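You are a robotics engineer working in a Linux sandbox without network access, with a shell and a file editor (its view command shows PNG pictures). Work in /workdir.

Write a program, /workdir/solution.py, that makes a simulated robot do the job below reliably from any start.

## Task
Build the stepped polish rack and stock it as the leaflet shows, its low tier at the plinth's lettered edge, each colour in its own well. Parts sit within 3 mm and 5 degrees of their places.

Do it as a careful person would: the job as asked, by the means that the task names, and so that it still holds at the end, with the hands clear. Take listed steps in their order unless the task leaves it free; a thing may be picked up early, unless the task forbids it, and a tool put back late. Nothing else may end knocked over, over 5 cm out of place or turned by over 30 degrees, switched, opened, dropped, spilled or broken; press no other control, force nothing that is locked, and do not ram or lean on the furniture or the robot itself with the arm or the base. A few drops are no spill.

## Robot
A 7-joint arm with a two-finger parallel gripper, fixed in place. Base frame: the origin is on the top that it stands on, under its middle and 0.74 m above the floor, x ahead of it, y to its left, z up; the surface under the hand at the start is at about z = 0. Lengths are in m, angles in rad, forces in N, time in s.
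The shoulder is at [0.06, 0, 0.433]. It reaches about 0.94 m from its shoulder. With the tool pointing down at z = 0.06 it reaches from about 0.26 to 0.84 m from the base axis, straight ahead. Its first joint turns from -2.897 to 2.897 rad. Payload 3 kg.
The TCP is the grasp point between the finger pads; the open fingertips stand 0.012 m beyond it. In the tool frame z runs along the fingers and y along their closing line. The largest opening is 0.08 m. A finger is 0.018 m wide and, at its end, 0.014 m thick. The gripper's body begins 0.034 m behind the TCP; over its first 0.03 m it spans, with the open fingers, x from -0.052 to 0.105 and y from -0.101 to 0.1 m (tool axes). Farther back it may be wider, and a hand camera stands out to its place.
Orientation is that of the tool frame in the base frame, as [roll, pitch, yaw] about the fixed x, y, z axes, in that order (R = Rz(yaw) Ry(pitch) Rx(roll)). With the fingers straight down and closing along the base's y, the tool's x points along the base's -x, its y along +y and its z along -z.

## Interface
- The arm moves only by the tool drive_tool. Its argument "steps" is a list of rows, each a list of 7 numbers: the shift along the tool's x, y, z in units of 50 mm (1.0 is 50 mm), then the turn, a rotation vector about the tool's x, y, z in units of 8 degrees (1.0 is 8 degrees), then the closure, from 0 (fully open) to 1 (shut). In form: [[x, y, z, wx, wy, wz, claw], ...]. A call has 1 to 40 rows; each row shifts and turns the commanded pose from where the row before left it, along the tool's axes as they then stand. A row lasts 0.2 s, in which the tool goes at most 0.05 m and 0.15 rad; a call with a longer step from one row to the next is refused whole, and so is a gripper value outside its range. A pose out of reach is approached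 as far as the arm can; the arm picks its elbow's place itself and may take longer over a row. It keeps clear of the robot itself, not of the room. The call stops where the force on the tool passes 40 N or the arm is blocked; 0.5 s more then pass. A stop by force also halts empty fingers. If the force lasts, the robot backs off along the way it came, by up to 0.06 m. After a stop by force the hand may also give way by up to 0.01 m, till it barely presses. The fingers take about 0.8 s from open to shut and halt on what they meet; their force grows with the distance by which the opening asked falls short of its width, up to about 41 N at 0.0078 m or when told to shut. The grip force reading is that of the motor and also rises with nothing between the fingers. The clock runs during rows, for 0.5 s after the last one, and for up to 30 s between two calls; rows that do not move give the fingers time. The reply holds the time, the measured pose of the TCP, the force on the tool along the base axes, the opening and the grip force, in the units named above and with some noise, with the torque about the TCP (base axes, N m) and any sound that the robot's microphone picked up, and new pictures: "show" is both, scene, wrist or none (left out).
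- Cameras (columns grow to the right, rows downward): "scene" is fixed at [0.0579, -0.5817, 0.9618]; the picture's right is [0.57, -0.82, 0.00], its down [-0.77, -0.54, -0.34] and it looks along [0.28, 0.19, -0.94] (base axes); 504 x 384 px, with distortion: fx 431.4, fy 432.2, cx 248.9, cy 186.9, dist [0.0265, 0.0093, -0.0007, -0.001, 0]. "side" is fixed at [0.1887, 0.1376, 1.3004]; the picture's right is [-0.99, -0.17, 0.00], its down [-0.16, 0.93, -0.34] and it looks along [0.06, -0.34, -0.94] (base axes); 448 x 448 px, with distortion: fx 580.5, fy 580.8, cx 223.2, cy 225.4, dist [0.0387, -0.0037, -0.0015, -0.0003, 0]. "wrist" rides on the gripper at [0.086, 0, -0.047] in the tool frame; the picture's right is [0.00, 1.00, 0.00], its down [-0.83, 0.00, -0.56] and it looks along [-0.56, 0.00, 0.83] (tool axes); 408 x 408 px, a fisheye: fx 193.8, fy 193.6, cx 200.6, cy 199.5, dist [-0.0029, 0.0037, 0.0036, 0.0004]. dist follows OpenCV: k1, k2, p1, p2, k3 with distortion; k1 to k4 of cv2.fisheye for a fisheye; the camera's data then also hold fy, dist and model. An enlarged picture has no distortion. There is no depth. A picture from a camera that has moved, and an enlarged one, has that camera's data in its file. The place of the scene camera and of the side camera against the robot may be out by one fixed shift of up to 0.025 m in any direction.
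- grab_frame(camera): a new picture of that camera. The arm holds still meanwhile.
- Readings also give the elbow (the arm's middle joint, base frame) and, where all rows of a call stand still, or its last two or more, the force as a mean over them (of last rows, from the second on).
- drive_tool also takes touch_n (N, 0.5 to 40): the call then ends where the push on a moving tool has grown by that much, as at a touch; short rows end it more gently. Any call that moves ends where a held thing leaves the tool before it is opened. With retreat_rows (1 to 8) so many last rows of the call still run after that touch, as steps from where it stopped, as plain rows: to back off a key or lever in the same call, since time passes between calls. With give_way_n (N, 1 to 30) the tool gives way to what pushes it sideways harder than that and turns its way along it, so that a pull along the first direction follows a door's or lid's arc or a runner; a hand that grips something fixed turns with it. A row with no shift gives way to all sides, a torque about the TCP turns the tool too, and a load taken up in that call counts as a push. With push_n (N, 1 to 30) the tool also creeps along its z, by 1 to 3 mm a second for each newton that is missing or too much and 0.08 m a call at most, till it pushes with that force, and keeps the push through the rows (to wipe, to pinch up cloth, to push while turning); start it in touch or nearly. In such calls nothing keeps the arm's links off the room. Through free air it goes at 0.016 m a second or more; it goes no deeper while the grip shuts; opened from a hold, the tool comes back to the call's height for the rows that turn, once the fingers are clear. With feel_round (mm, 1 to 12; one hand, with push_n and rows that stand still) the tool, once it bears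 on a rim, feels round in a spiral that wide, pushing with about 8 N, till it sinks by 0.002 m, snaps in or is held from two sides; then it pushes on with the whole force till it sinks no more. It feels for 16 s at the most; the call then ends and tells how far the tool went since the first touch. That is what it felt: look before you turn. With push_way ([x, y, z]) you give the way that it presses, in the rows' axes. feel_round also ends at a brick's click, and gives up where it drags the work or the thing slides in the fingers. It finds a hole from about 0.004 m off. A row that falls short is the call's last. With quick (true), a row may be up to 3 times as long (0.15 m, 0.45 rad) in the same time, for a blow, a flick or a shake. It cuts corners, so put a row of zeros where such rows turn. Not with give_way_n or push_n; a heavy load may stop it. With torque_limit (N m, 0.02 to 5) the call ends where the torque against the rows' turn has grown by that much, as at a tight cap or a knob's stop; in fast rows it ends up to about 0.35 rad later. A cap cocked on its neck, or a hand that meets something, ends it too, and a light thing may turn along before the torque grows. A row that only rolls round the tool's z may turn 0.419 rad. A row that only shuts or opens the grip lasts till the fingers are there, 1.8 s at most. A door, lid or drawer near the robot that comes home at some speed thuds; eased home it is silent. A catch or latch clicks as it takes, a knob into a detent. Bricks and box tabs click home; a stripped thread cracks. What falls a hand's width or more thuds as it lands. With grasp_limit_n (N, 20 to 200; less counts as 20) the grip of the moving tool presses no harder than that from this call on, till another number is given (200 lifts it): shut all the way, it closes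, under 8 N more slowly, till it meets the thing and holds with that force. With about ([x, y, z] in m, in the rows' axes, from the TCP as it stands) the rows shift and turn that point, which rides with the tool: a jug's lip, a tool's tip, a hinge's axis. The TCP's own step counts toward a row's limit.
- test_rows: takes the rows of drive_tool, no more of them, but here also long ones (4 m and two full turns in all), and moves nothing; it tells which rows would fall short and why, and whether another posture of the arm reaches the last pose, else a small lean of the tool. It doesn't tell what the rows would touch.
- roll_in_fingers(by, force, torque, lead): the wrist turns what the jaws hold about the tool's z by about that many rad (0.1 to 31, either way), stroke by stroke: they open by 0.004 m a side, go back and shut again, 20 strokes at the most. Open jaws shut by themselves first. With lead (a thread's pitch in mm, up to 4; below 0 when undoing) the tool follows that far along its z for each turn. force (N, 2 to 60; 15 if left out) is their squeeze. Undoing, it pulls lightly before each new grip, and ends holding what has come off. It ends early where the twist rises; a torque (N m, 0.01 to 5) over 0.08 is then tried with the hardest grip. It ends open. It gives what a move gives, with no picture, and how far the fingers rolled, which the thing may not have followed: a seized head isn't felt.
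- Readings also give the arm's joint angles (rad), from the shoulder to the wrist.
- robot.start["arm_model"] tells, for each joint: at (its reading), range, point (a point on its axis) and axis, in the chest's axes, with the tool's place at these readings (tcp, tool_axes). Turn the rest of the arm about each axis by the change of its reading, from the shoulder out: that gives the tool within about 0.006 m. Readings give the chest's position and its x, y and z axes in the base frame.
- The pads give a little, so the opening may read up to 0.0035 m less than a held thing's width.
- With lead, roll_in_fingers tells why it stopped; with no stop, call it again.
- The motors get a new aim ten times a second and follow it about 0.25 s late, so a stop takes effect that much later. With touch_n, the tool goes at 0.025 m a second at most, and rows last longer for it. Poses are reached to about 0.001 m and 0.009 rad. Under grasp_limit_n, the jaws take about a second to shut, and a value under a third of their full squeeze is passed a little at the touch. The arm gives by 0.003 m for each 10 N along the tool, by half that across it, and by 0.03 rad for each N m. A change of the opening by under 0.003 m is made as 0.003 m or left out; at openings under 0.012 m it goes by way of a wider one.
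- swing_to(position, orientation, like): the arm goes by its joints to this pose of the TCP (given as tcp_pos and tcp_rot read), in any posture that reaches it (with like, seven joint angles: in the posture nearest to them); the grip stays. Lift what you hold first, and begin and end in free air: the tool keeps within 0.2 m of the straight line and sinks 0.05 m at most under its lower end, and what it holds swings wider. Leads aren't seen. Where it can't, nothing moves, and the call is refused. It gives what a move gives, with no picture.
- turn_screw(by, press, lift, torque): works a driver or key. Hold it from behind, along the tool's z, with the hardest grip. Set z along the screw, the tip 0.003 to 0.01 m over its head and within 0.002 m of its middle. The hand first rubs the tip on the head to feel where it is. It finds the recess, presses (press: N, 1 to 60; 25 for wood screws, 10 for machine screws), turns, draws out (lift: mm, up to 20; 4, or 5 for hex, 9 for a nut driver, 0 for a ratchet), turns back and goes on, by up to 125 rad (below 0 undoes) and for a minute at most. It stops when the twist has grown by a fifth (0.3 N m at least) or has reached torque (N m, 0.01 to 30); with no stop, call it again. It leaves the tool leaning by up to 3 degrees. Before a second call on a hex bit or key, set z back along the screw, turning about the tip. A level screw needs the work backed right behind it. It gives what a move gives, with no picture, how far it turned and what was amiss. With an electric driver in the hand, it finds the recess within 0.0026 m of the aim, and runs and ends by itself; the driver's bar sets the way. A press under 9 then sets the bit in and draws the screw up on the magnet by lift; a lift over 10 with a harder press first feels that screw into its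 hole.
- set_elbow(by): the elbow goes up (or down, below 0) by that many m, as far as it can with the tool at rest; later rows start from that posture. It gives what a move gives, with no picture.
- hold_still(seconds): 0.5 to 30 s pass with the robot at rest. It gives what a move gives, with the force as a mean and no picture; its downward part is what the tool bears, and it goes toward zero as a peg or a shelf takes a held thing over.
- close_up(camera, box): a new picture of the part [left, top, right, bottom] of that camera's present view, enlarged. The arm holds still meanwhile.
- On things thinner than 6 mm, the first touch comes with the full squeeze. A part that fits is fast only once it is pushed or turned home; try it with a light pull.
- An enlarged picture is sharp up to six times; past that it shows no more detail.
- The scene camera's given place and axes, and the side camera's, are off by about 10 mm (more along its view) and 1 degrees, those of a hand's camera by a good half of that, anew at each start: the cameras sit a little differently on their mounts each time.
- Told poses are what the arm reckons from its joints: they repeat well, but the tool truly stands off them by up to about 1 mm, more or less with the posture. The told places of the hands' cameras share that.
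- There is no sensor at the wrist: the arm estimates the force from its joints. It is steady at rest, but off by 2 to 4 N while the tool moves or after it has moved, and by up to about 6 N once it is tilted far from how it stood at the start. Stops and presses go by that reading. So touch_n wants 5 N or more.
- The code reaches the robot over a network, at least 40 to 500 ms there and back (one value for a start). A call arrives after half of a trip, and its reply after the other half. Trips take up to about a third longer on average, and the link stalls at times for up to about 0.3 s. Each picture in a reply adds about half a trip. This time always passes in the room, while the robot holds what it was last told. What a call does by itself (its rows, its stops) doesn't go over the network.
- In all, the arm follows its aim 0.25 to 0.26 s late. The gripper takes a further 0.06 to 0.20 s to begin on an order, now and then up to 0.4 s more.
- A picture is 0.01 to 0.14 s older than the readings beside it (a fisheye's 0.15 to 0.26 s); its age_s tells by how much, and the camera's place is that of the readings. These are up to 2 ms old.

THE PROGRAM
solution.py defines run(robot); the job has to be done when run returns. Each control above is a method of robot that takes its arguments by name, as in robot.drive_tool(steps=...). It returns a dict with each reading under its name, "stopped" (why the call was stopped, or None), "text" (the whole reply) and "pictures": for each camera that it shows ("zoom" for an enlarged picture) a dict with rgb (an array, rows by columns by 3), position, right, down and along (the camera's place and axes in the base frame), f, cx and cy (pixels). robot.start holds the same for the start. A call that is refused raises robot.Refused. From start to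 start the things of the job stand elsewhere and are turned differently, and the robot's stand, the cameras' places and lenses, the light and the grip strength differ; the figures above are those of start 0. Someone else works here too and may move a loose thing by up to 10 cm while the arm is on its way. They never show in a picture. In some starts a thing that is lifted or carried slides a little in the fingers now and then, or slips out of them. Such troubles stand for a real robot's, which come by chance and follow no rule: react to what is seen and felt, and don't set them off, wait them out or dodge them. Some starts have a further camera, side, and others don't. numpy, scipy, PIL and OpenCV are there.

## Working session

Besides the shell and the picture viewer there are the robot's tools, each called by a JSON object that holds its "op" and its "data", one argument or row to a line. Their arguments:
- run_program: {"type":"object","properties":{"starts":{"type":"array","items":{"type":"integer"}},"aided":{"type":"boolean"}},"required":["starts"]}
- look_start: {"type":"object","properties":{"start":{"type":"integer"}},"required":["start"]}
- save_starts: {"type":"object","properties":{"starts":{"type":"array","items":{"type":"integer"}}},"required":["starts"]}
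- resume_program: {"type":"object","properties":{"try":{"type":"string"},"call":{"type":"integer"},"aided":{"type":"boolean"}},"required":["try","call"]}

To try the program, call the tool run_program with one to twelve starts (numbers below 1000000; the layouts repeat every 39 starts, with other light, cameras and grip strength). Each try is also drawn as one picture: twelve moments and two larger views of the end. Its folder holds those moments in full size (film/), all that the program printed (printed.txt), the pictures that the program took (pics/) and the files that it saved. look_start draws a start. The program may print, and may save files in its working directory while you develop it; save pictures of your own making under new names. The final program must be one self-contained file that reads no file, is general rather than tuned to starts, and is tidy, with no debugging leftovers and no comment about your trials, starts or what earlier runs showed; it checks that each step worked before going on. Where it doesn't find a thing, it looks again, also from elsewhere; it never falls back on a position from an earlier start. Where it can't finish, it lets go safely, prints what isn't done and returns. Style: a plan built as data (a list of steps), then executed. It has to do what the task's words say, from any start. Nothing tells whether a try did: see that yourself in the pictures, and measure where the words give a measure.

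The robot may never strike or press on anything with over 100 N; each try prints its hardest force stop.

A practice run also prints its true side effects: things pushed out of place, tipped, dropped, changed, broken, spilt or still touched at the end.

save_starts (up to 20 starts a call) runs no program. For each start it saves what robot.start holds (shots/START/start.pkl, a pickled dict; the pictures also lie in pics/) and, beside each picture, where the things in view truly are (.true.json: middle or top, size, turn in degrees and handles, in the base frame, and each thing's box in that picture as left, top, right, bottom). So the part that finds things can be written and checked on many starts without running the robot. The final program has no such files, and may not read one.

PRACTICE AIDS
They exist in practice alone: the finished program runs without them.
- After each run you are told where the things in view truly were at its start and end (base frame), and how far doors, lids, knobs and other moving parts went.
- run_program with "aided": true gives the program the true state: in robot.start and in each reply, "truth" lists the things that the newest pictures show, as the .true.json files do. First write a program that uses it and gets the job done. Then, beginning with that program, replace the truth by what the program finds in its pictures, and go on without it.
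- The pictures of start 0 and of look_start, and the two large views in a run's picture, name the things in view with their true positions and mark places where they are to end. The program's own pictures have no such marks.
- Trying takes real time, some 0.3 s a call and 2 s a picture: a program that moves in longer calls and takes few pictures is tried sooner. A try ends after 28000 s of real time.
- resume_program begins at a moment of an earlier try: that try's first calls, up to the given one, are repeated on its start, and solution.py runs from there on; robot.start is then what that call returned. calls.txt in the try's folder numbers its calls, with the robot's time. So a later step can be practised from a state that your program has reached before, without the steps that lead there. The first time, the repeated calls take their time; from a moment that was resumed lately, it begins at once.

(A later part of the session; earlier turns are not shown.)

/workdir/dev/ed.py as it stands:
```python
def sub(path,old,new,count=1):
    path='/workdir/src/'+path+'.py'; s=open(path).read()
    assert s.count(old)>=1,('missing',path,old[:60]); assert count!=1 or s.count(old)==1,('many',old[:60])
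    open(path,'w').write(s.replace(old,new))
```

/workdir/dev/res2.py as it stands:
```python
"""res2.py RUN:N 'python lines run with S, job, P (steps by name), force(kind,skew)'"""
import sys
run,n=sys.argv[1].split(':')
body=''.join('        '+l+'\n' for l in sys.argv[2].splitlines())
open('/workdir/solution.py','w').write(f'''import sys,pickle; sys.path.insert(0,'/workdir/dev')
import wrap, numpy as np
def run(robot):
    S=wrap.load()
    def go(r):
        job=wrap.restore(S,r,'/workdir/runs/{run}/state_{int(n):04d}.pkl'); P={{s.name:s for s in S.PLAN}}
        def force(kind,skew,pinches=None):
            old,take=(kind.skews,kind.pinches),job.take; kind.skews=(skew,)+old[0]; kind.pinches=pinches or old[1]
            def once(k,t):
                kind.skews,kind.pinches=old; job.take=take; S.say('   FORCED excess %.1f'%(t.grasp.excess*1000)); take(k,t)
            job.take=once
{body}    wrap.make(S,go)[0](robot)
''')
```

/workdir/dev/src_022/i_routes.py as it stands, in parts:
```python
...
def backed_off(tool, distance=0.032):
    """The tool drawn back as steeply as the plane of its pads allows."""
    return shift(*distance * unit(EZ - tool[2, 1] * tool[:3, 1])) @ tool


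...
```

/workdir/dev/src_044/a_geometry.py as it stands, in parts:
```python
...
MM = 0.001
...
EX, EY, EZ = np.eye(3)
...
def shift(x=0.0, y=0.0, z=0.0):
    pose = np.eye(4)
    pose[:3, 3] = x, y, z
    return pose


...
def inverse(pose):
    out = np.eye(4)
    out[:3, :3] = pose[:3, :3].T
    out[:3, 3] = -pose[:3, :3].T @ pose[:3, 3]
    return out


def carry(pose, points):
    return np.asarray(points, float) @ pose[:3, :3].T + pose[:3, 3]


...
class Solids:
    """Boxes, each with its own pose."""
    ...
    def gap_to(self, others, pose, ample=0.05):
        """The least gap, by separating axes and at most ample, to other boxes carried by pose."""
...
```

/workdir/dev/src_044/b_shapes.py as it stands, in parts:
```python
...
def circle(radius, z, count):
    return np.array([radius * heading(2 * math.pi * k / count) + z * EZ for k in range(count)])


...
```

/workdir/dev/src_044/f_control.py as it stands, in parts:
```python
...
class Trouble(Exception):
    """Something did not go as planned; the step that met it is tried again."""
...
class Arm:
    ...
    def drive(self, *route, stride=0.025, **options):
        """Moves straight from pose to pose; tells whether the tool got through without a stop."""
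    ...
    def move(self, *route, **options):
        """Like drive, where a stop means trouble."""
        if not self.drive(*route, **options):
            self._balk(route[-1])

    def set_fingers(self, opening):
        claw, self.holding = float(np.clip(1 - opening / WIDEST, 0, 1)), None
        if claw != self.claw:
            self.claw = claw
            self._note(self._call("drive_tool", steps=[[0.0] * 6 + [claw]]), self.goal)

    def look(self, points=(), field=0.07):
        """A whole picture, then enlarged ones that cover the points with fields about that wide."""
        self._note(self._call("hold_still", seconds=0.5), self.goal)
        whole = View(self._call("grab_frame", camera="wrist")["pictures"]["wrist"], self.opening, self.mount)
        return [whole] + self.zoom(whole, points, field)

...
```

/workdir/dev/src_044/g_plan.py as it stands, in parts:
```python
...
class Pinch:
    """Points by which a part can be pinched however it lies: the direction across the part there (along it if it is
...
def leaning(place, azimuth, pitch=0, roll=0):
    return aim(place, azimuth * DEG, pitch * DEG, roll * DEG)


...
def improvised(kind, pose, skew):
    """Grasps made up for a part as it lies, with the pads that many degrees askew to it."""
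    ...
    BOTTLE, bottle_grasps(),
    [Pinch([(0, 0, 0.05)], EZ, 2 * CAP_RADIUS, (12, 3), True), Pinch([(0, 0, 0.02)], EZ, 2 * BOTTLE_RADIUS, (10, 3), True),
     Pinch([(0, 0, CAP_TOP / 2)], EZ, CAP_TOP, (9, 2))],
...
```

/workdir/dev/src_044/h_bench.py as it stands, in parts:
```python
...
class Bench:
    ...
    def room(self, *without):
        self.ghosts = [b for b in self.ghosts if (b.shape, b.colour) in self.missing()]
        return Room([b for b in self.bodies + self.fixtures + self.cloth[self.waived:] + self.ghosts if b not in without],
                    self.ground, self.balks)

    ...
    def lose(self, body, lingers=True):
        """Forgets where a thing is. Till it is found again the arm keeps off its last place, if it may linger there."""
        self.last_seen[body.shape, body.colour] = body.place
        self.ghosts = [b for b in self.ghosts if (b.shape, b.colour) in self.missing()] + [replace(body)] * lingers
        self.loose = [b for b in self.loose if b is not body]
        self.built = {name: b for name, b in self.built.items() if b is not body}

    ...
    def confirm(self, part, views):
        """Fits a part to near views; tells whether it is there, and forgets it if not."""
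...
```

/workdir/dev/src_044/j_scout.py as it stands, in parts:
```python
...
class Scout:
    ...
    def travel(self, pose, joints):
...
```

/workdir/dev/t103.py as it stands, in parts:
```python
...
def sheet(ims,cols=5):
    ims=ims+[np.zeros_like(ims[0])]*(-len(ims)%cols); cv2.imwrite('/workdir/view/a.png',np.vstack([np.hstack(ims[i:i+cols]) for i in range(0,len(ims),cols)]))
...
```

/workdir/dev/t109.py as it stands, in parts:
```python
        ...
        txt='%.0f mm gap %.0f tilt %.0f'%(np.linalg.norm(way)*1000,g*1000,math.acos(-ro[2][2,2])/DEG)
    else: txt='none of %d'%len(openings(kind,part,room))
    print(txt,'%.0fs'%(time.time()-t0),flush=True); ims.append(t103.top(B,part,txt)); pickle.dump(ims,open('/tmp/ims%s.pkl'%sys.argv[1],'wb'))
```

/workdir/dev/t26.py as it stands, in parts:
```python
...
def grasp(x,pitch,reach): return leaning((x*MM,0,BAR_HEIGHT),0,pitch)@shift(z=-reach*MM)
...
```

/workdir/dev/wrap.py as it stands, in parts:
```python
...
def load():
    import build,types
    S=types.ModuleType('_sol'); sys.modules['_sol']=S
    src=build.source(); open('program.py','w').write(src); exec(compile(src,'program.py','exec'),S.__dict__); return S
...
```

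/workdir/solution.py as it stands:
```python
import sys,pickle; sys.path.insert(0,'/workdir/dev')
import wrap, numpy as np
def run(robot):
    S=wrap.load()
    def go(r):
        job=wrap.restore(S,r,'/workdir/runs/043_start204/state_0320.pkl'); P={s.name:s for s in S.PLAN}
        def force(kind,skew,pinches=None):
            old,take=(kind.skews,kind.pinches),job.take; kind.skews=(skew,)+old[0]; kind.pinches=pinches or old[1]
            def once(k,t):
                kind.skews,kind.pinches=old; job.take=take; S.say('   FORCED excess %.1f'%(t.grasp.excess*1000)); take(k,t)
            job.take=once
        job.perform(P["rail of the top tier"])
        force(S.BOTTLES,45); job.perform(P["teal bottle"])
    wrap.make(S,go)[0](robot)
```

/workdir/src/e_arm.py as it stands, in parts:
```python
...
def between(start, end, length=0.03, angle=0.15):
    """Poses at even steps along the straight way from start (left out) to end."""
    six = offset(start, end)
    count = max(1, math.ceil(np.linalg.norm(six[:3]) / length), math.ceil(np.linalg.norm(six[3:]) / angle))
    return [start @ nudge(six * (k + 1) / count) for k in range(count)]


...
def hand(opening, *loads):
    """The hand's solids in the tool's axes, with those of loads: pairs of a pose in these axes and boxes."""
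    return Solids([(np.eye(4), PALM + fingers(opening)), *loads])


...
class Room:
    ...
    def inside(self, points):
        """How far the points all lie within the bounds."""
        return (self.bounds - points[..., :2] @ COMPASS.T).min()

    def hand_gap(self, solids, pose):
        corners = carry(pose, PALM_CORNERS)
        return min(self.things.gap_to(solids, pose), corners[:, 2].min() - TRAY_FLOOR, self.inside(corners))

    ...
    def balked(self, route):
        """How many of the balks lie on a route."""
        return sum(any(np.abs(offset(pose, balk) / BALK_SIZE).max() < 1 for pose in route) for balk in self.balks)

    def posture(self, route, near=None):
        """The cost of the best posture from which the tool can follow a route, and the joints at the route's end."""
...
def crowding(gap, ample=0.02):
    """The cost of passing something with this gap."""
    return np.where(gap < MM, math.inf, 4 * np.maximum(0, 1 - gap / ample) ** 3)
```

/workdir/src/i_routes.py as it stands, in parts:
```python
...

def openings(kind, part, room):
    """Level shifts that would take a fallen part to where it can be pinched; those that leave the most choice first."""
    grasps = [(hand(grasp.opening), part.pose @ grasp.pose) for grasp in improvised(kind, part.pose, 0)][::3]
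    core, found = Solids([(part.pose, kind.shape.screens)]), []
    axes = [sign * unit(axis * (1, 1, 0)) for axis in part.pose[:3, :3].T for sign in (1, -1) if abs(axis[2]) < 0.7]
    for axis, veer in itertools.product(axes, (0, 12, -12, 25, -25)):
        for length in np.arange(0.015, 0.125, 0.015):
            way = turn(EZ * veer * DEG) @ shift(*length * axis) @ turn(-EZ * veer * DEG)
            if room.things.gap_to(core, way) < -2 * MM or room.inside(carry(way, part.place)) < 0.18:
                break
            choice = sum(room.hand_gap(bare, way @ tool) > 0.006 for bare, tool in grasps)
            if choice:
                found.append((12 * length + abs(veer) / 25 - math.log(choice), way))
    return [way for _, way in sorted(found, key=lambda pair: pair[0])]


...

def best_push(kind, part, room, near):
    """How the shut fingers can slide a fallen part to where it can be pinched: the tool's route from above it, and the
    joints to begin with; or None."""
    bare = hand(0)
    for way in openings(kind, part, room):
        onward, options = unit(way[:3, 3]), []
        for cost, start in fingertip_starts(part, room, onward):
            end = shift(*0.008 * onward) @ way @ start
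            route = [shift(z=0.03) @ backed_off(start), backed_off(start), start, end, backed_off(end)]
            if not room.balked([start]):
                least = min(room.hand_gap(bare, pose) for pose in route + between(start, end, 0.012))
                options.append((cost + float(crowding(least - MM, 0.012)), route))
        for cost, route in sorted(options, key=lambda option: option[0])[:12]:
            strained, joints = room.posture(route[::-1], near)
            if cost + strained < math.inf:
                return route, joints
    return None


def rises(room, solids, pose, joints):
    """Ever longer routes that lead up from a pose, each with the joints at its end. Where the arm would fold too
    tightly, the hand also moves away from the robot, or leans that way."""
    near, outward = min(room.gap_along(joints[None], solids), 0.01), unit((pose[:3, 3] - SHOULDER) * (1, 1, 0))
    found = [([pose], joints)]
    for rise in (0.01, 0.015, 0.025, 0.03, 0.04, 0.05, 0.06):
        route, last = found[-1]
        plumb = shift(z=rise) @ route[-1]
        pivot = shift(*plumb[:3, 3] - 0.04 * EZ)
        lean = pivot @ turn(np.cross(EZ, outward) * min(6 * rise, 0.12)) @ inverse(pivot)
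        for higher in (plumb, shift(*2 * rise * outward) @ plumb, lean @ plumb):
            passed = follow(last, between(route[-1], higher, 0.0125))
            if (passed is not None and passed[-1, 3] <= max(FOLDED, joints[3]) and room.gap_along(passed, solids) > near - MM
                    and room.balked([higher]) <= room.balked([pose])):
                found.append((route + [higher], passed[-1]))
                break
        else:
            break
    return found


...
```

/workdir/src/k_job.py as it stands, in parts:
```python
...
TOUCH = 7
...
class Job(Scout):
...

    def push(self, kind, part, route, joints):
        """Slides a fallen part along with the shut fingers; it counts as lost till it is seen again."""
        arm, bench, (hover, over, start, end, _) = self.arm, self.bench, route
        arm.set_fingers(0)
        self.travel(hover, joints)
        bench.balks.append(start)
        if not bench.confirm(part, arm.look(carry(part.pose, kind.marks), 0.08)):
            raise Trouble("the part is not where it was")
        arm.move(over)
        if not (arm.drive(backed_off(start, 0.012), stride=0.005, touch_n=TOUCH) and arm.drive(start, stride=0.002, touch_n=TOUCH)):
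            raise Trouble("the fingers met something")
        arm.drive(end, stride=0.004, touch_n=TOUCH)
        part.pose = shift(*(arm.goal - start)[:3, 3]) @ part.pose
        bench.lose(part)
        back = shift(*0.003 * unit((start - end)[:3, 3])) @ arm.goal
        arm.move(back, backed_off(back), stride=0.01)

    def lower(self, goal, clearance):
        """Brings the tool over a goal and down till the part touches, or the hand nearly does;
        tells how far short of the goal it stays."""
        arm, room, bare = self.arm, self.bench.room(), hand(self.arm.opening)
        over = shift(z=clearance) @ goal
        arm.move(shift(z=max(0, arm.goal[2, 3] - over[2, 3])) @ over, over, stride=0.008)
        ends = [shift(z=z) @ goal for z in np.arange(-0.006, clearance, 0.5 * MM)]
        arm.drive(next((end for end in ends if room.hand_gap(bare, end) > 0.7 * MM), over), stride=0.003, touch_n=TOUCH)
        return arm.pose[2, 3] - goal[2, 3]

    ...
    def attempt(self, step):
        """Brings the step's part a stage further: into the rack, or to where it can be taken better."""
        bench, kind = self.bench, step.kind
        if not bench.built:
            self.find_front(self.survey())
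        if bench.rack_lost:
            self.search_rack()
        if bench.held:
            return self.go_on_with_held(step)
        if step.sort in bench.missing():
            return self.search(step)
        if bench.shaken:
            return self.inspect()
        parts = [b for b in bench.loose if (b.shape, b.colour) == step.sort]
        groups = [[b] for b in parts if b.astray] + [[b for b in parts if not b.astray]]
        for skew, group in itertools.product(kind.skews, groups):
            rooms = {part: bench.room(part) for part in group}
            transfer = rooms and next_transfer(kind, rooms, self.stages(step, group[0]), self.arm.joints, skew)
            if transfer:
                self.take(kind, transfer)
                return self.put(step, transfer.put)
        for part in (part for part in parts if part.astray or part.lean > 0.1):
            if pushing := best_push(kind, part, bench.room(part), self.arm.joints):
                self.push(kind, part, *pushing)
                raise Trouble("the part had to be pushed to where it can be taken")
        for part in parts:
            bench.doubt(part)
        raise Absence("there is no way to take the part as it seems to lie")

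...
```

View /workdir/view/a.png

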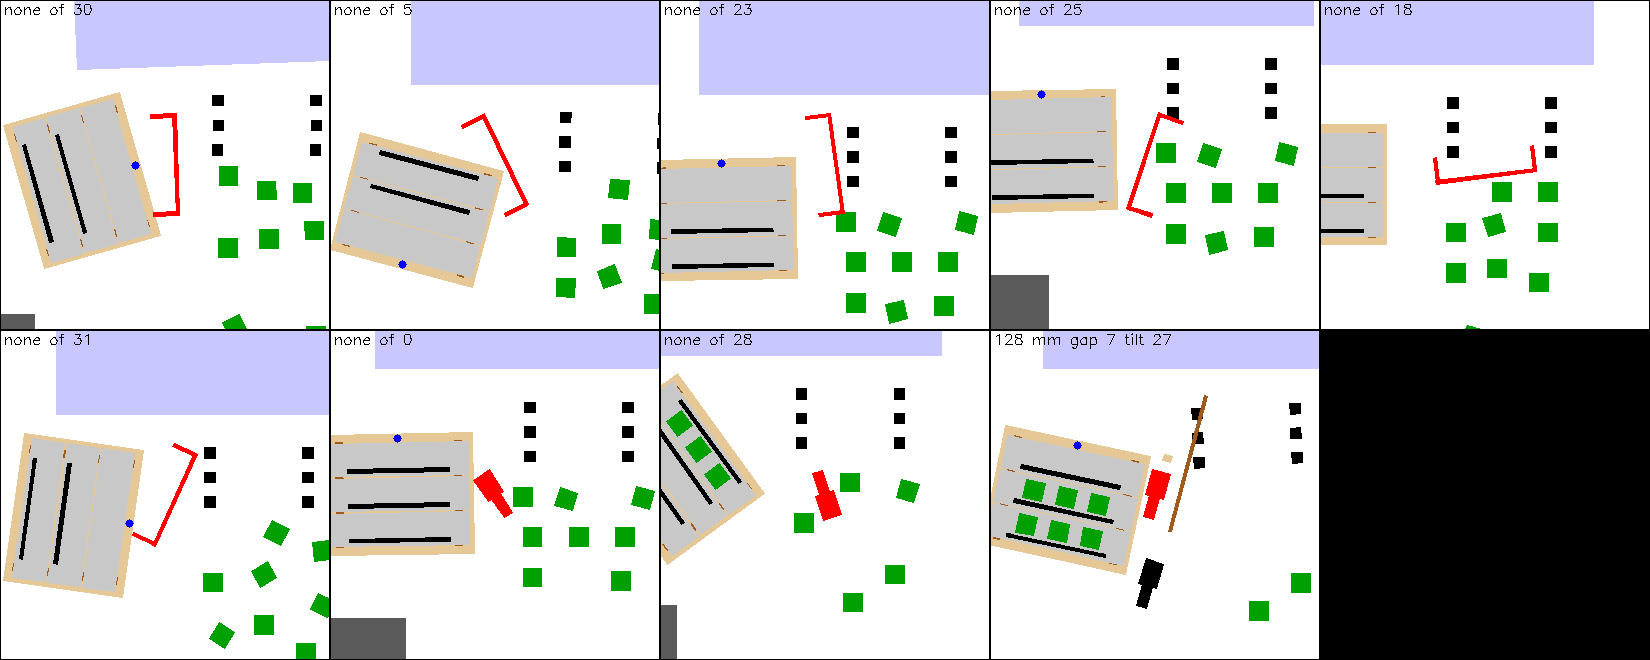

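```bash
cd /workdir/dev; cat > e1.py <<'E'
from ed import sub
old=open('/workdir/src/i_routes.py').read()
a=old.index('def openings('); b=old.index('def rises(room,')
new='''def clearings(kind, part, room):
    """Level shifts, each after its cost, that would take a fallen part to where it can be pinched in many ways."""
    grasps = [(hand(grasp.opening), part.pose @ grasp.pose) for grasp in improvised(kind, part.pose, 0)][::3]
    core = Solids([(part.pose, kind.shape.screens)])
    for direction in circle(1, 0, 24):
        for length in np.arange(0.015, 0.125, 0.015):
            way = shift(*length * direction)
            if room.things.gap_to(core, way) < -2 * MM or room.inside(carry(way, part.place)) < 0.18:
                break
            choice = sum(room.hand_gap(bare, way @ tool) > 0.006 for bare, tool in grasps)
            if choice:
                yield 12 * length - math.log(choice), way


def presses(kind, part):
    """Poses of the tool, each after its cost, in which the shut fingers bear on top of a fallen part."""
    own, shut = Solids([(part.pose, kind.shape.solids)]), hand(0)
    for point, azimuth, pitch in itertools.product(carry(part.pose, kind.pinches[0].points), range(0, 360, 10), (0, 10, -10, 20, -20)):
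        tool = leaning(point + 0.04 * EZ, azimuth, pitch) @ shift(z=-0.012)
        for _ in range(4):
            tool = shift(z=-own.gap_to(shut, tool)) @ tool
        yield (pitch / 20) ** 2 + 15 * np.linalg.norm((point - part.place)[:2]), tool


def best_drag(kind, part, room, near):
    """How a fingertip can drag a fallen part to where it can be pinched: the tool's route from above it, and the
    joints to begin with; or None."""
    shut, best, limit = hand(0), None, math.inf
    starts = [(cost, tool) for cost, tool in presses(kind, part) if room.hand_gap(shut, tool) > 4 * MM and not room.balked([tool])]
    pairs = [(a + b, start, way @ start) for b, way in (clearings(kind, part, room) if starts else ()) for a, start in starts]
    for cost, start, end in sorted(pairs, key=lambda pair: pair[0]):
        if cost < limit and room.hand_gap(shut, end) > 4 * MM:
            route = [shift(z=0.03) @ backed_off(start), backed_off(start), start, end, backed_off(end)]
            cost += crowding(min(room.hand_gap(shut, pose) for pose in route + between(start, end, 0.012)) - 3 * MM, 0.008)
            strained, joints = room.posture(route[::-1], near) if cost < limit else (math.inf, None)
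            if strained < math.inf:
                best, limit = (route, joints), cost - 0.2
    return best


'''
open('/workdir/src/i_routes.py','w').write(old[:a]+new+old[b:])
old=open('/workdir/src/k_job.py').read()
a=old.index('    def push(self'); b=old.index('    def lower(self')
new='''    def drag(self, kind, part, route, joints):
        """Presses on a fallen part with the shut fingers and slides it along; it counts as lost till it is seen again."""
        arm, bench, (hover, over, start, end, _) = self.arm, self.bench, route
        arm.set_fingers(0)
        self.travel(hover, joints)
        bench.balks.append(start)
        known = part.place
        if not bench.confirm(part, arm.look(carry(part.pose, kind.marks), 0.08)):
            raise Trouble("the part is not where it was")
        amend = shift(*(part.place - known)[:2])
        arm.move(amend @ over, amend @ backed_off(start, 0.008), stride=0.01)
        if arm.drive(shift(z=-0.005) @ amend @ start, stride=0.002, touch_n=TOUCH):
            raise Trouble("the fingers did not meet the part")
        pressed = shift(z=-1.5 * MM) @ arm.goal
        arm.drive(pressed, end @ inverse(start) @ pressed, stride=0.004, touch_n=3 * TOUCH)
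        part.pose = shift(*(arm.pose - pressed)[:2, 3]) @ part.pose
        bench.lose(part)
        arm.move(shift(z=0.004) @ arm.goal, backed_off(arm.goal), stride=0.008)

'''
open('/workdir/src/k_job.py','w').write(old[:a]+new+old[b:])
sub('k_job','''            if pushing := best_push(kind, part, bench.room(part), self.arm.joints):
                self.push(kind, part, *pushing)
                raise Trouble("the part had to be pushed to where it can be taken")''','''            if dragging := best_drag(kind, part, bench.room(part), self.arm.joints):
                self.drag(kind, part, *dragging)
                raise Trouble("the part had to be dragged to where it can be taken")''')
sub('g_plan','''[Pinch([(0, 0, 0.05)], EZ, 2 * CAP_RADIUS, (12, 3), True), Pinch([(0, 0, 0.02)], EZ, 2 * BOTTLE_RADIUS, (10, 3), True),''','''[Pinch([(0, 0, 0.02)], EZ, 2 * BOTTLE_RADIUS, (10, 3), True), Pinch([(0, 0, 0.05)], EZ, 2 * CAP_RADIUS, (12, 3), True),''')
E
python3 e1.py; rm e1.py; sed -i 's/best_push/best_drag/; s/len(openings(kind,part,room))/len(list(clearings(kind,part,room)))/' t109.py; grep -n "^def shift" -A5 ../src/a_geometry.py; rm -f ../view/a.png; export OMP_NUM_THREADS=1; (timeout 170 python3 t109.py 0 > /tmp/o1.txt 2>&1 &  timeout 170 python3 t109.py 1 > /tmp/o2.txt 2>&1; wait); cat /tmp/o1.txt /tmp/o2.txt; python3 -c "
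import t103,pickle
t103.sheet(pickle.load(open('/tmp/ims0.pkl','rb'))+pickle.load(open('/tmp/ims1.pkl','rb'))[-3:])"
```

```text
19:def shift(x=0.0, y=0.0, z=0.0):
20-    pose = np.eye(4)
21-    pose[:3, 3] = x, y, z
22-    return pose
23-
24-
30 mm gap 11 tilt 0 13s
75 mm gap 8 tilt 10 7s
30 mm gap 5 tilt 10 11s
none of 36 12s
15 mm gap 9 tilt 20 5s
45 mm gap 13 tilt 0 9s
15 mm gap 8 tilt 0 6s
120 mm gap 6 tilt 0 3s
none of 22 5s
none of 0 2s
none of 2 3s
none of 0 2s
30 mm gap 6 tilt 0 5s
none of 45 6s
```

View /workdir/view/a.png

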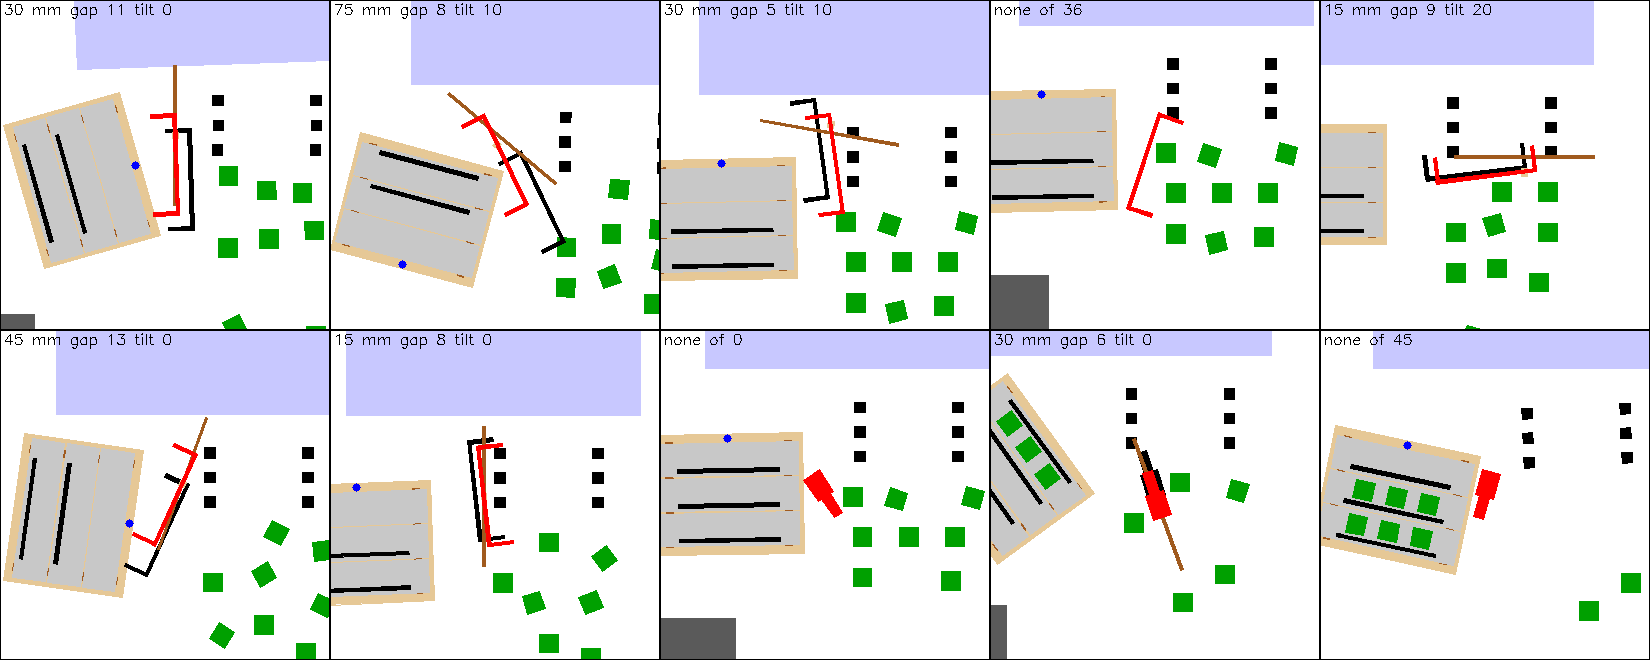

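```bash
cd /workdir/dev; python3 - <<'E'
from ed import sub
sub('i_routes','(0, 10, -10, 20, -20)):\n        tool = leaning(point','(0, 12, -12, 22, -22, -30, 42)):\n        tool = leaning(point')
E
python3 res2.py 043_start204:320 'job.perform(P["rail of the top tier"])
force(S.BOTTLES,45); job.perform(P["teal bottle"])'
```

```text
(no output)
```

{"op": "resume_program", "data": {
  "try": "043_start204",
  "call": 320,
  "aided": true
}}

```text
start 204: the program ran to its end; ended at 1171 s after 294 calls; force stops 1, the hardest at 40 N; side effects: none; picture: runs/045_start204/film.png
truly, at the start (base frame, m): rack plinth middle [0.339, -0.2, 0.01], turned -164.0 degrees; stepped side middle [0.402, 0.06, 0.066], turned -180.0 degrees; stepped side middle [0.452, 0.06, 0.066], turned -180.0 degrees; rack tier middle [0.2, 0.058, 0.016], turned -90.0 degrees; guard rail middle [0.382, -0.464, 0.026], turned -90.0 degrees; gel polish middle [0.062, -0.427, 0.034], turned 80.0 degrees; gel polish middle [0.321, -0.514, 0.042], turned -2.0 degrees; gel polish middle [0.242, -0.408, 0.042], turned 152.0 degrees; rack tier middle [0.272, 0.041, 0.016], turned 91.0 degrees; guard rail middle [0.417, -0.464, 0.026], turned -90.0 degrees; gel polish middle [0.268, -0.531, 0.042], turned -90.0 degrees; gel polish middle [0.11, -0.429, 0.014], turned -67.0 degrees; gel polish middle [0.325, -0.464, 0.042], turned -90.0 degrees; rack tier middle [0.348, 0.059, 0.016], turned -90.0 degrees; guard rail middle [0.453, -0.464, 0.026], turned -90.0 degrees; gel polish middle [0.255, -0.466, 0.042], turned 53.0 degrees
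truly, at the end (base frame, m): rack plinth middle [0.339, -0.2, 0.01], turned -164.0 degrees; stepped side middle [0.421, -0.177, 0.065], turned -165.0 degrees; stepped side middle [0.258, -0.223, 0.065], turned -165.0 degrees; rack tier middle [0.352, -0.248, 0.119], turned -164.0 degrees; guard rail middle [0.323, -0.136, 0.063], turned 16.0 degrees; gel polish middle [0.06, -0.426, 0.034], turned 82.0 degrees; gel polish middle [0.317, -0.521, 0.042], turned -3.0 degrees; gel polish middle [0.239, -0.413, 0.042], turned 152.0 degrees; rack tier middle [0.339, -0.2, 0.084], turned -164.0 degrees; guard rail middle [0.347, -0.233, 0.133], turned 16.0 degrees; gel polish middle [0.264, -0.537, 0.042], turned -90.0 degrees; gel polish middle [0.34, -0.203, 0.114], turned 105.0 degrees; gel polish middle [0.322, -0.471, 0.042], turned -90.0 degrees; rack tier middle [0.327, -0.151, 0.049], turned -164.0 degrees; guard rail middle [0.334, -0.184, 0.098], turned -164.0 degrees; gel polish middle [0.252, -0.471, 0.042], turned 52.0 degrees
rail of the top tier: the part is not where it was
rail of the top tier: the fingers met something
rail of the top tier: the part had to be dragged to where it can be taken
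rail of the top tier: the part is not where it was
teal bottle: the fingers did not close on the part
```

```bash
cd /workdir; grep -vE "fit (rummage|half_seated|refitted|seated|fit_rack|measure_rack|examine)|review|guesses" runs/045_start204/log.txt | cut -c1-210
```

```text
STEP rail of the top tier #0 t=0
   #1 TILT of rail at 63: 0
   #1 TILT of rail at 98: 0
   rack share 0.62 of 2722
   seated? rail of the top tier [ -0.33   1.03   0.25 127.05 -12.58   8.23] 0.17 486
   examined [ 366.24 -318.55    6.25] [-0.04  0.99 -0.15] 0.51 748
   TRUTH guard rail [ 361. -320.    3.] yaw -178.0 tilt 90 [0.0, 0.005] nearest known 6 mm
STEP rail of the top tier #19 t=617
  take #19 t=617 rail  [ 366.24 -318.55    6.25] w 5 tool z [ 0.24 -0.97 -0.09] at [67.26 10.9   7.22] cost 0.7 0.8 [-0.73  0.61  0.04  2.28  0.89  0.39 -3.13]
   confirm [-1.12 -0.64  0.06] 0.37 
PRINT rail of the top tier: the part is not where it was
STEP rail of the top tier #26 t=634
   rack share 0.66 of 2781
   seated? rail of the top tier [ -0.28   0.96  -0.1  117.97  -2.37   0.59] 0.19 476
   examined [ 360.77 -318.75    2.68] [-0.01 -1.   -0.07] 0.80 418
   TRUTH guard rail [ 361. -320.    3.] yaw -178.0 tilt 90 [0.0, 0.005] nearest known 1 mm
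STEP rail of the top tier #48 t=689
  take #48 t=689 rail  [ 360.77 -318.75    2.68] w 5 tool z [-0.2   0.96 -0.17] at [-67.47 -12.38   8.04] cost 4.7 0.5 [-0.75  0.61  0.05  2.29  0.87  0.39 -3.16]
   #49 off goal by 1.0 mm 0.005 rad [-0.47  0.85  0.37] [-0.8   0.38  0.02  2.5  -0.02  0.27 -1.82]
   confirm [-0.08 -0.55  0.73] 0.49 
   #57 drive_tool t=706 F=[1.8, 0.9, 1.7] w=0.0142 stopped in row 4: the force on the tool changed by as much as was asked; the com at [0.4265, -0.3063, 0.0176] []
PRINT rail of the top tier: the fingers met something
STEP rail of the top tier #59 t=709
   #61 off goal by 1.2 mm 0.000 rad [ 0.11 -1.16 -0.16] [-0.65  0.36 -0.05  2.39  0.69  0.42 -2.96]
   confirm [ 0.06  0.26 -0.33] 0.71 
   #69 drive_tool t=748 F=[1.8, -0.2, -0.9] w=0.0 stopped in row 7: the force on the tool changed by as much as was asked; the com at [0.4036, -0.3335, 0.0173] []
   #70 drive_tool t=751 F=[1.4, 0.3, 0.5] w=0.002 stopped in row 9: the force on the tool passed its limit at 40 N (the readings a at [0.3836, -0.3517, 0.0173] []
PRINT rail of the top tier: the part had to be dragged to where it can be taken
STEP rail of the top tier #71 t=752
   rack share 0.67 of 2223
   seated? rail of the top tier [ -0.28  -0.98  -0.72 -90.2  -19.34   2.37] 0.28 372
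   examined [ 346.82 -332.38    3.17] [-0.    1.   -0.06] 0.74 806
   TRUTH guard rail [ 347. -333.    3.] yaw -178.0 tilt 90 [0.0, 0.005] nearest known 1 mm
STEP rail of the top tier #92 t=820
  take #92 t=820 rail  [ 346.82 -332.38    3.17] w 5 tool z [ 0.   -0.98 -0.18] at [69.96  9.36  8.33] cost 1.0 0.3 [-0.86  0.63  0.1   2.25  0.26  0.45 -2.62]
   confirm [-0.01  0.22 -0.03] 0.60 
   #104 off goal by 1.1 mm 0.006 rad [ 0.26  0.2  -1.04] [-0.87  0.79  0.11  2.2   0.21  0.31 -2.6 ]
   took w 3.8 F 28.0
   fit fitted #111: rail [-1.  -0.   2.6  0.6 21.4 15.2] 0.41 
   fit fitted #111: rail [ -0.6   0.3   0.3   2.4 -13.7   8.5] 0.40 
   fit fitted #111: rail [ 1.1  0.2 -1.1 22.5 -8.6 33.5] 0.35 
   fit fitted #111: rail [ 0.6  0.5 -2.3 31.7 27.9 22.9] 0.28 
   fit fitted #111: rail [ 2.2  0.6 -1.6 29.4 58.5 48.8] 0.20 
   fit fitted #111: rail [-0.4  1.  -3.9 44.3 21.6  2.9] 0.25 
   fit fitted #111: rail [-0.6  0.2  1.3 14.2 25.1 13.8] 0.40 
   fit fitted #111: rail [ -0.9   0.8  -0.5  14.3 -25.5   1.4] 0.38 
   fit fitted #111: rail [  0.2   0.4  -0.3  25.  -14.1  28. ] 0.28 
   fit fitted #111: rail [ 1.4  0.2 -1.4 32.2 13.3 39.7] 0.26 
   fit fitted #111: rail [ 0.9  0.3 -2.  17.2 30.8 32. ] 0.25 
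   fit fitted #111: rail [-1.2  0.6 -3.3 34.3  3.9 -9.2] 0.22 
   fit fitted #111: rail [ 3.1  2.3 -3.9 55.1 18.6 72.3] 0.35 
   fit fitted #111: rail [ -0.4   0.1   1.1  -4.3 -31.9  13.4] 0.41 
   fit fitted #111: rail [-0.2  0.6 -1.  20.8  4.7 13.2] 0.40 
   fit fitted #111: rail [ 1.   0.4 -1.  21.6 18.6 26.6] 0.29 
   fit fitted #111: rail [ 0.7  0.5 -1.4 35.4 11.8 23.2] 0.24 
   fit fitted #111: rail [-0.6  1.4 -0.8 19.3  0.3 18.4] 0.18 
   fit fitted #111: rail [-1.   0.5  0.4 16.6 80.3 11.9] 0.40 
   fit fitted #111: rail [  0.1   0.3   0.   12.2 -22.4   2.8] 0.35 
   fit fitted #111: rail [ 0.5  0.5 -1.6 30.4 26.8 28.7] 0.29 
   fit fitted #111: rail [ 0.3 -0.  -0.6 21.1 15.1  6.5] 0.25 
   fit fitted #111: rail [ -0.1   0.2  -3.1  28.3  12.1 -15.5] 0.24 
   fit fitted #111: rail [ -1.5   0.1  -3.4  20.4  13.8 -23.5] 0.24 
   fit fitted #111: rail [-0.1  1.2  0.4 15.1 16.4 35.7] 0.44 
   fit fitted #111: rail [  0.   -0.2   1.5 -23.2  32.7  27.5] 0.45 
   fit fitted #111: rail [ -0.    0.2  -0.1  19.2 -41.7  12.9] 0.39 
   fit fitted #111: rail [ 0.   0.3 -0.1 40.7 42.1 60.2] 0.30 
   fit fitted #111: rail [ 2.4  1.1 -1.9 54.7 53.1 67.9] 0.27 
   fit fitted #111: rail [  0.    1.6   0.3  16.6 -14.4  17.4] 0.21 
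   fit fitted #111: rail [ -0.    0.6  -1.   13.7 -21.7  -9.6] 0.35 
   fit fitted #111: rail [-0.1  0.6 -1.  20.4 20.1  1.2] 0.34 
   fit fitted #111: rail [ 0.7 -0.1 -0.6 -3.2 -4.  -4. ] 0.28 
   fit fitted #111: rail [ -0.5  -0.4   0.7  10.3 -23.8  17.9] 0.27 
   fit fitted #111: rail [-0.7  0.3 -3.3 33.1 26.3 -2. ] 0.25 
   fit fitted #111: rail [-0.1 -0.3 -2.4 14.9 13.1  1.3] 0.22 
   fit fitted #111: rail [ 0.9  0.9  0.4  7.8 -2.4 52.2] 0.22 
   fit fitted #111: rail [  1.    1.6  -0.6  -2.3 -16.4  17.2] 0.44 
   fit fitted #111: rail [  0.7  -0.3   1.5 -25.6  32.   16.4] 0.43 
   fit fitted #111: rail [  0.3   0.3  -1.6  38.2 -28.4  15.4] 0.35 
   fit fitted #111: rail [  3.7   2.   -2.1  66.2  64.5 102.7] 0.36 
   fit fitted #111: rail [  0.4   0.8  -1.3  13.7   2.6 -15.8] 0.22 
   fit fitted #111: rail [  0.8   1.9  -0.9  21.5 -22.1   8.5] 0.35 
   fit fitted #111: rail [-0.2  0.2 -0.  26.2 35.  23.6] 0.38 
   fit fitted #111: rail [ 0.1  1.2 -1.6  9.3 64.1  2.8] 0.36 
   fit fitted #111: rail [-1.5  0.4  1.4 81.7 48.3  9.6] 0.35 
   fit fitted #111: rail [ -1.   -0.1  -5.  -23.7  53.5 -31.9] 0.35 
   fit fitted #111: rail [-1.5  0.5  2.1 -9.6 52.8 23.1] 0.36 
   fit fitted #111: rail [  1.3  -0.7  -1.3 -95.5  47.3 -55.5] 0.38 
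   fit fitted #111: rail [  0.8   0.4  -2.   20.9  22.2 -29.9] 0.27 
   fit fitted #111: rail [ -0.5  -0.5   0.2   2.6 -16.9  -5. ] 0.43 
   grip slid [   1.71    0.1    -5.57   23.7  -155.16  -24.42] w 3.8 sup 0.43
   lowered: short -5.9 [1.4, 0.2, -0.6]
STEP rail of the top tier #115 t=857
  take #115 t=857 rail  [ 334.54 -266.66  112.67] w 5 tool z [ 0. -0. -1.] at [30.  -0.  31.5] cost 0.3 0.2 [-0.9   0.14  0.09  2.69 -0.04  0.3  -2.63]
   #117 off goal by 1.0 mm 0.003 rad [ 0.36  0.88 -0.4 ] [-0.78  0.3  -0.    2.47 -0.4   0.46 -0.73]
   confirm [-2.24 11.67 -0.06] 0.28 
PRINT rail of the top tier: the part is not where it was
STEP rail of the top tier #122 t=863
   rack share 0.66 of 2732
   seated? rail of the top tier [  0.45  -0.57   0.44 -67.63 -10.77  -1.47] 0.20 473
   examined [ 352.06 -260.26  114.48] [0.01 0.01 1.  ] 0.71 431
STEP rail of the top tier #139 t=913
  take #139 t=913 rail  [ 352.06 -260.26  114.48] w 5 tool z [ 0. -0. -1.] at [30.  -0.  31.5] cost 0.4 0.2 [-0.8   0.15  0.02  2.68  0.    0.3  -2.49]
   confirm [ 0.41  0.06 -2.22] 0.84 
   #149 TILT of rail at 133: 0
   took w 3.8 F 27.9
   narrows 32 16 46 48
   fit fitted #155: rail [-1.3 -0.1  3.2 -4.2 17.2 -0.8] 0.93 
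   fit fitted #155: rail [ 0.1 -0.1 -0.3  0.1  2.6 -0.8] 0.93 
   grip slid [  1.23   0.01  -2.96   4.12 -19.77   0.76] w 3.8 sup 0.93
   fit fitted #163: rail [ 0.5  0.1 -1.1  5.3  9.1  1.1] 0.82 
   fit fitted #163: rail [ 0.3  0.1 -3.7  5.3  5.1  1.1] 0.82 
   fit fitted #163: rail [-1.  -0.1 -5.2  2.1  2.1  0.9] 0.75 
   fit fitted #163: rail [  0.9   0.   -7.4   4.9 -14.1   3.3] 0.26 
   fit fitted #163: rail [ 0.8  0.1 -0.1  2.   0.9  0.1] 0.15 
   fit fitted #163: rail [ 0.3  0.1 -0.5  0.1  5.1  1.2] 0.82 
   grip slid [  0.4   -0.    -1.32  -1.25 -34.    -1.24] w 3.8 sup 0.82
   rack share 0.71 of 1269
   #165 drive_tool t=939 F=[2.8, -0.4, 1.0] w=0.0038 stopped in row 5: the force on the tool changed by as much as was asked; the com at [0.3196, -0.2413, 0.1575] []
   lowered: short 9.7 [2.8, -0.4, 1.0]
   fit fitted #171: rail [ 0.4  0.1 -0.6 -4.3 -0.8  1.4] 0.87 
   fit fitted #171: rail [ 0.3  0.1 -3.3 -4.6 -4.1  1.3] 0.87 
   fit fitted #171: rail [-0.8 -0.1 -5.4 -7.2 -2.1  2.1] 0.75 
   fit fitted #171: rail [ 0.   0.1 -0.1  0.1  0.8  1.3] 0.87 
   grip slid [ -0.1    0.    -0.63   2.97 -33.98  -1.28] w 3.8 sup 0.87
   rack share 0.71 of 1261
   #173 TILT of rail at 133: 1
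   #173 drive_tool t=947 F=[1.0, -1.1, 0.8] w=0.0038 stopped in row 8: the force on the tool changed by as much as was asked; the com at [0.3201, -0.2416, 0.1467] []
   lowered: short -0.4 [1.0, -1.1, 0.8]
   #175 TILT of rail at 133: 3
   #176 off goal by 1.3 mm 0.000 rad [0.54 1.07 0.38] [-0.65  0.06 -0.07  2.87  0.17  0.2  -1.16]
   #177 off goal by 1.3 mm 0.000 rad [0.66 1.   0.48] [-0.65 -0.02 -0.09  2.88  0.1   0.27 -1.11]
   rack share 0.60 of 1298
   seated? rail of the top tier [ -0.46  -0.13  -0.54 -59.57  10.45   5.34] 0.86 146
   STRAIGHTEN
   #184 off goal by 1.3 mm 0.000 rad [0.13 0.97 0.9 ] [-0.69  0.2   0.    2.84  0.3   0.09 -1.26]
   #185 TILT of rail at 133: 0
   #187 off goal by 1.1 mm 0.000 rad [-0.14  1.08  0.2 ] [-0.62  0.06 -0.1   2.87  0.17  0.2  -1.16]
   #188 off goal by 1.4 mm 0.000 rad [0.31 1.32 0.19] [-0.62 -0.02 -0.12  2.88  0.09  0.27 -1.11]
   rack share 0.62 of 1273
   seated? rail of the top tier [-0.96  0.5  -0.29 19.34 13.71  5.59] 0.78 144
STEP teal bottle #193 t=964
   FORCED excess 44.3
  take #193 t=964 bottle teal [ 111.39 -426.88   14.15] w 68 tool z [ 0. -1. -0.] at [-0.    3.   34.15] cost 0.5 0.4 [-1.43  0.54 -0.01  2.53  0.07  0.07 -1.16]
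   confirm [-1.18 -1.85 -0.14] 0.83 0.94
PRINT teal bottle: the fingers did not close on the part
STEP teal bottle #205 t=1000
   examined [ 109.26 -431.86   14.22] [-0.18  0.98 -0.  ] 0.58 429
   TRUTH gel polish [ 317. -521.   42.] yaw -3.0 tilt 0 [0.008, 0.076] nearest known 7 mm
   TRUTH gel polish [ 239. -413.   42.] yaw 152.0 tilt 0 [0.008, 0.076] nearest known 6 mm
   TRUTH gel polish [ 264. -537.   42.] yaw -90.0 tilt 0 [0.008, 0.076] nearest known 6 mm
   TRUTH gel polish [ 109. -432.   14.] yaw -90.0 tilt 90 [-0.003, 0.03] nearest known 0 mm
   TRUTH gel polish [ 322. -471.   42.] yaw -90.0 tilt 0 [0.008, 0.076] nearest known 8 mm
   TRUTH gel polish [ 252. -471.   42.] yaw 52.0 tilt 0 [0.008, 0.076] nearest known 6 mm
STEP teal bottle #223 t=1045
  take #223 t=1045 bottle teal [ 109.26 -431.86   14.22] w 28 tool z [ 0.37 -0.9   0.25] at [-2.4   5.84 17.07] cost 0.9 0.3 [-0.74  0.67 -0.47  2.58  0.2  -0.13 -1.3 ]
   confirm [ 0.09  0.02 -0.04] 0.81 0.98
   took w 27.0 F 27.8
   fit fitted #240: bottle [-0.2  0.  -0.2 -0.7 13.3  2.5] 0.97 
   fit fitted #240: bottle [ 0.1  0.  -0.  -0.7  1.6  2.5] 0.97 
   grip slid [  0.15  -0.     0.21   0.7  -14.92  -2.54] w 27.0 sup 0.97
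   #242 drive_tool t=1093 F=[1.7, -0.1, 0.9] w=0.027 stopped in row 9: the force on the tool changed by as much as was asked; the com at [0.3329, 0.0724, 0.0287] []
   lowered: short -0.1 [1.7, -0.1, 0.9]
   #244 off goal by 1.1 mm 0.000 rad [-0.47  0.99  0.15] [ 0.52  0.5  -0.15  2.78  0.21  0.13 -0.91]
STEP teal bottle #244 t=1095
  take #244 t=1095 bottle teal [323.43  59.44  22.67] w 15 tool z [ 0.45 -0.77 -0.45] at [-1.39  2.41 55.45] cost 1.9 0.6 [ 0.48  0.39 -0.32  2.85  2.24  0.61 -3.11]
   #245 off goal by 1.2 mm 0.000 rad [-0.64  0.92  0.31] [ 0.52  0.5  -0.15  2.78  0.21  0.13 -0.91]
   confirm [ 0.89 -0.89 -0.02] 0.90 0.95
   took w 14.2 F 27.8
   #257 swing_to REFUSED it found no way there; nothing moved from [0.503, 0.349, -0.349, 2.864, 2.197, 0.595, -3.072] to [0.667, 0.513, -0.127, 2.567, -0.198, 1.149, -0.083]
   fit fitted #263: bottle [-0.8 -0.1  0.9 -0.  -0.1 -0.1] 0.94 
   fit fitted #263: bottle [-0.1 -0.1  0.  -0.  -0.  -0. ] 0.94 
   grip slid [ 0.82  0.   -0.91  0.01  0.12  0.05] w 14.2 sup 0.94
   #265 drive_tool t=1132 F=[2.3, -0.1, -4.3] w=0.0142 stopped in row 9: the force on the tool changed by as much as was asked; the com at [0.2519, 0.0618, 0.0634] []
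   lowered: short -1.7 [2.3, -0.1, -4.3]
STEP teal bottle #267 t=1135
  take #267 t=1135 bottle teal [249.33  58.77  42.62] w 15 tool z [ 0. -0. -1.] at [ 0.  0. 57.] cost 1.5 0.4 [ 0.71  0.27 -0.05  2.89  2.26  0.02  1.27]
   confirm [ 0.26  1.31 -0.04] 0.85 0.90
   took w 14.5 F 27.7
   fit fitted #285: bottle [-0.4 -0.   1.3  4.6 -1.8 -0.7] 0.79 
   fit fitted #285: bottle [-0.4 -0.  -1.6  4.6 -1.3 -0.7] 0.80 
   fit fitted #285: bottle [-3.6 -0.6 -0.3 -4.4 -7.8  0. ] 0.60 
   fit fitted #285: bottle [-3.5 -0.1  3.   5.9 -7.5  0.2] 0.36 
   fit fitted #285: bottle [ 0.5 -0.2  3.3  2.2  4.5  0.1] 0.30 
   fit fitted #285: bottle [-0.1 -0.5  2.2 -1.2 -3.3  0. ] 0.34 
   fit fitted #285: bottle [ 2.  -0.6 -2.3 -0.8  0.5  0.4] 0.45 
   fit fitted #285: bottle [-6.2 -0.   1.1  4.6 -4.5 -0.7] 0.80 
   fit fitted #285: bottle [ 0.  -0.  -0.   4.8 -0.1 -0.4] 0.79 
   grip slid [ 0.43 -0.01 -1.27 -4.79  1.88  0.42] w 14.5 sup 0.79
   rack share 0.69 of 1340
   #287 drive_tool t=1166 F=[1.9, 1.1, -0.6] w=0.0145 stopped in row 8: the force on the tool changed by as much as was asked; the com at [0.3395, -0.2032, 0.138] []
   lowered: short -0.5 [1.9, 1.1, -0.6]
   rack share 0.70 of 1118
   seated? teal bottle [ 0.27 -0.04  0.   22.32 -0.31 -0.06] 0.61 108
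goal errors (50, 90, 99 %) [[0.5021837232346581, 0.9336015991742279, 1.2901578472547917], [3.0817963863516527, 5.504327673306931, 7.296123188847825]]
real 1322 s, cpu 240, rss 270 MB, clock 1171, calls 293
```

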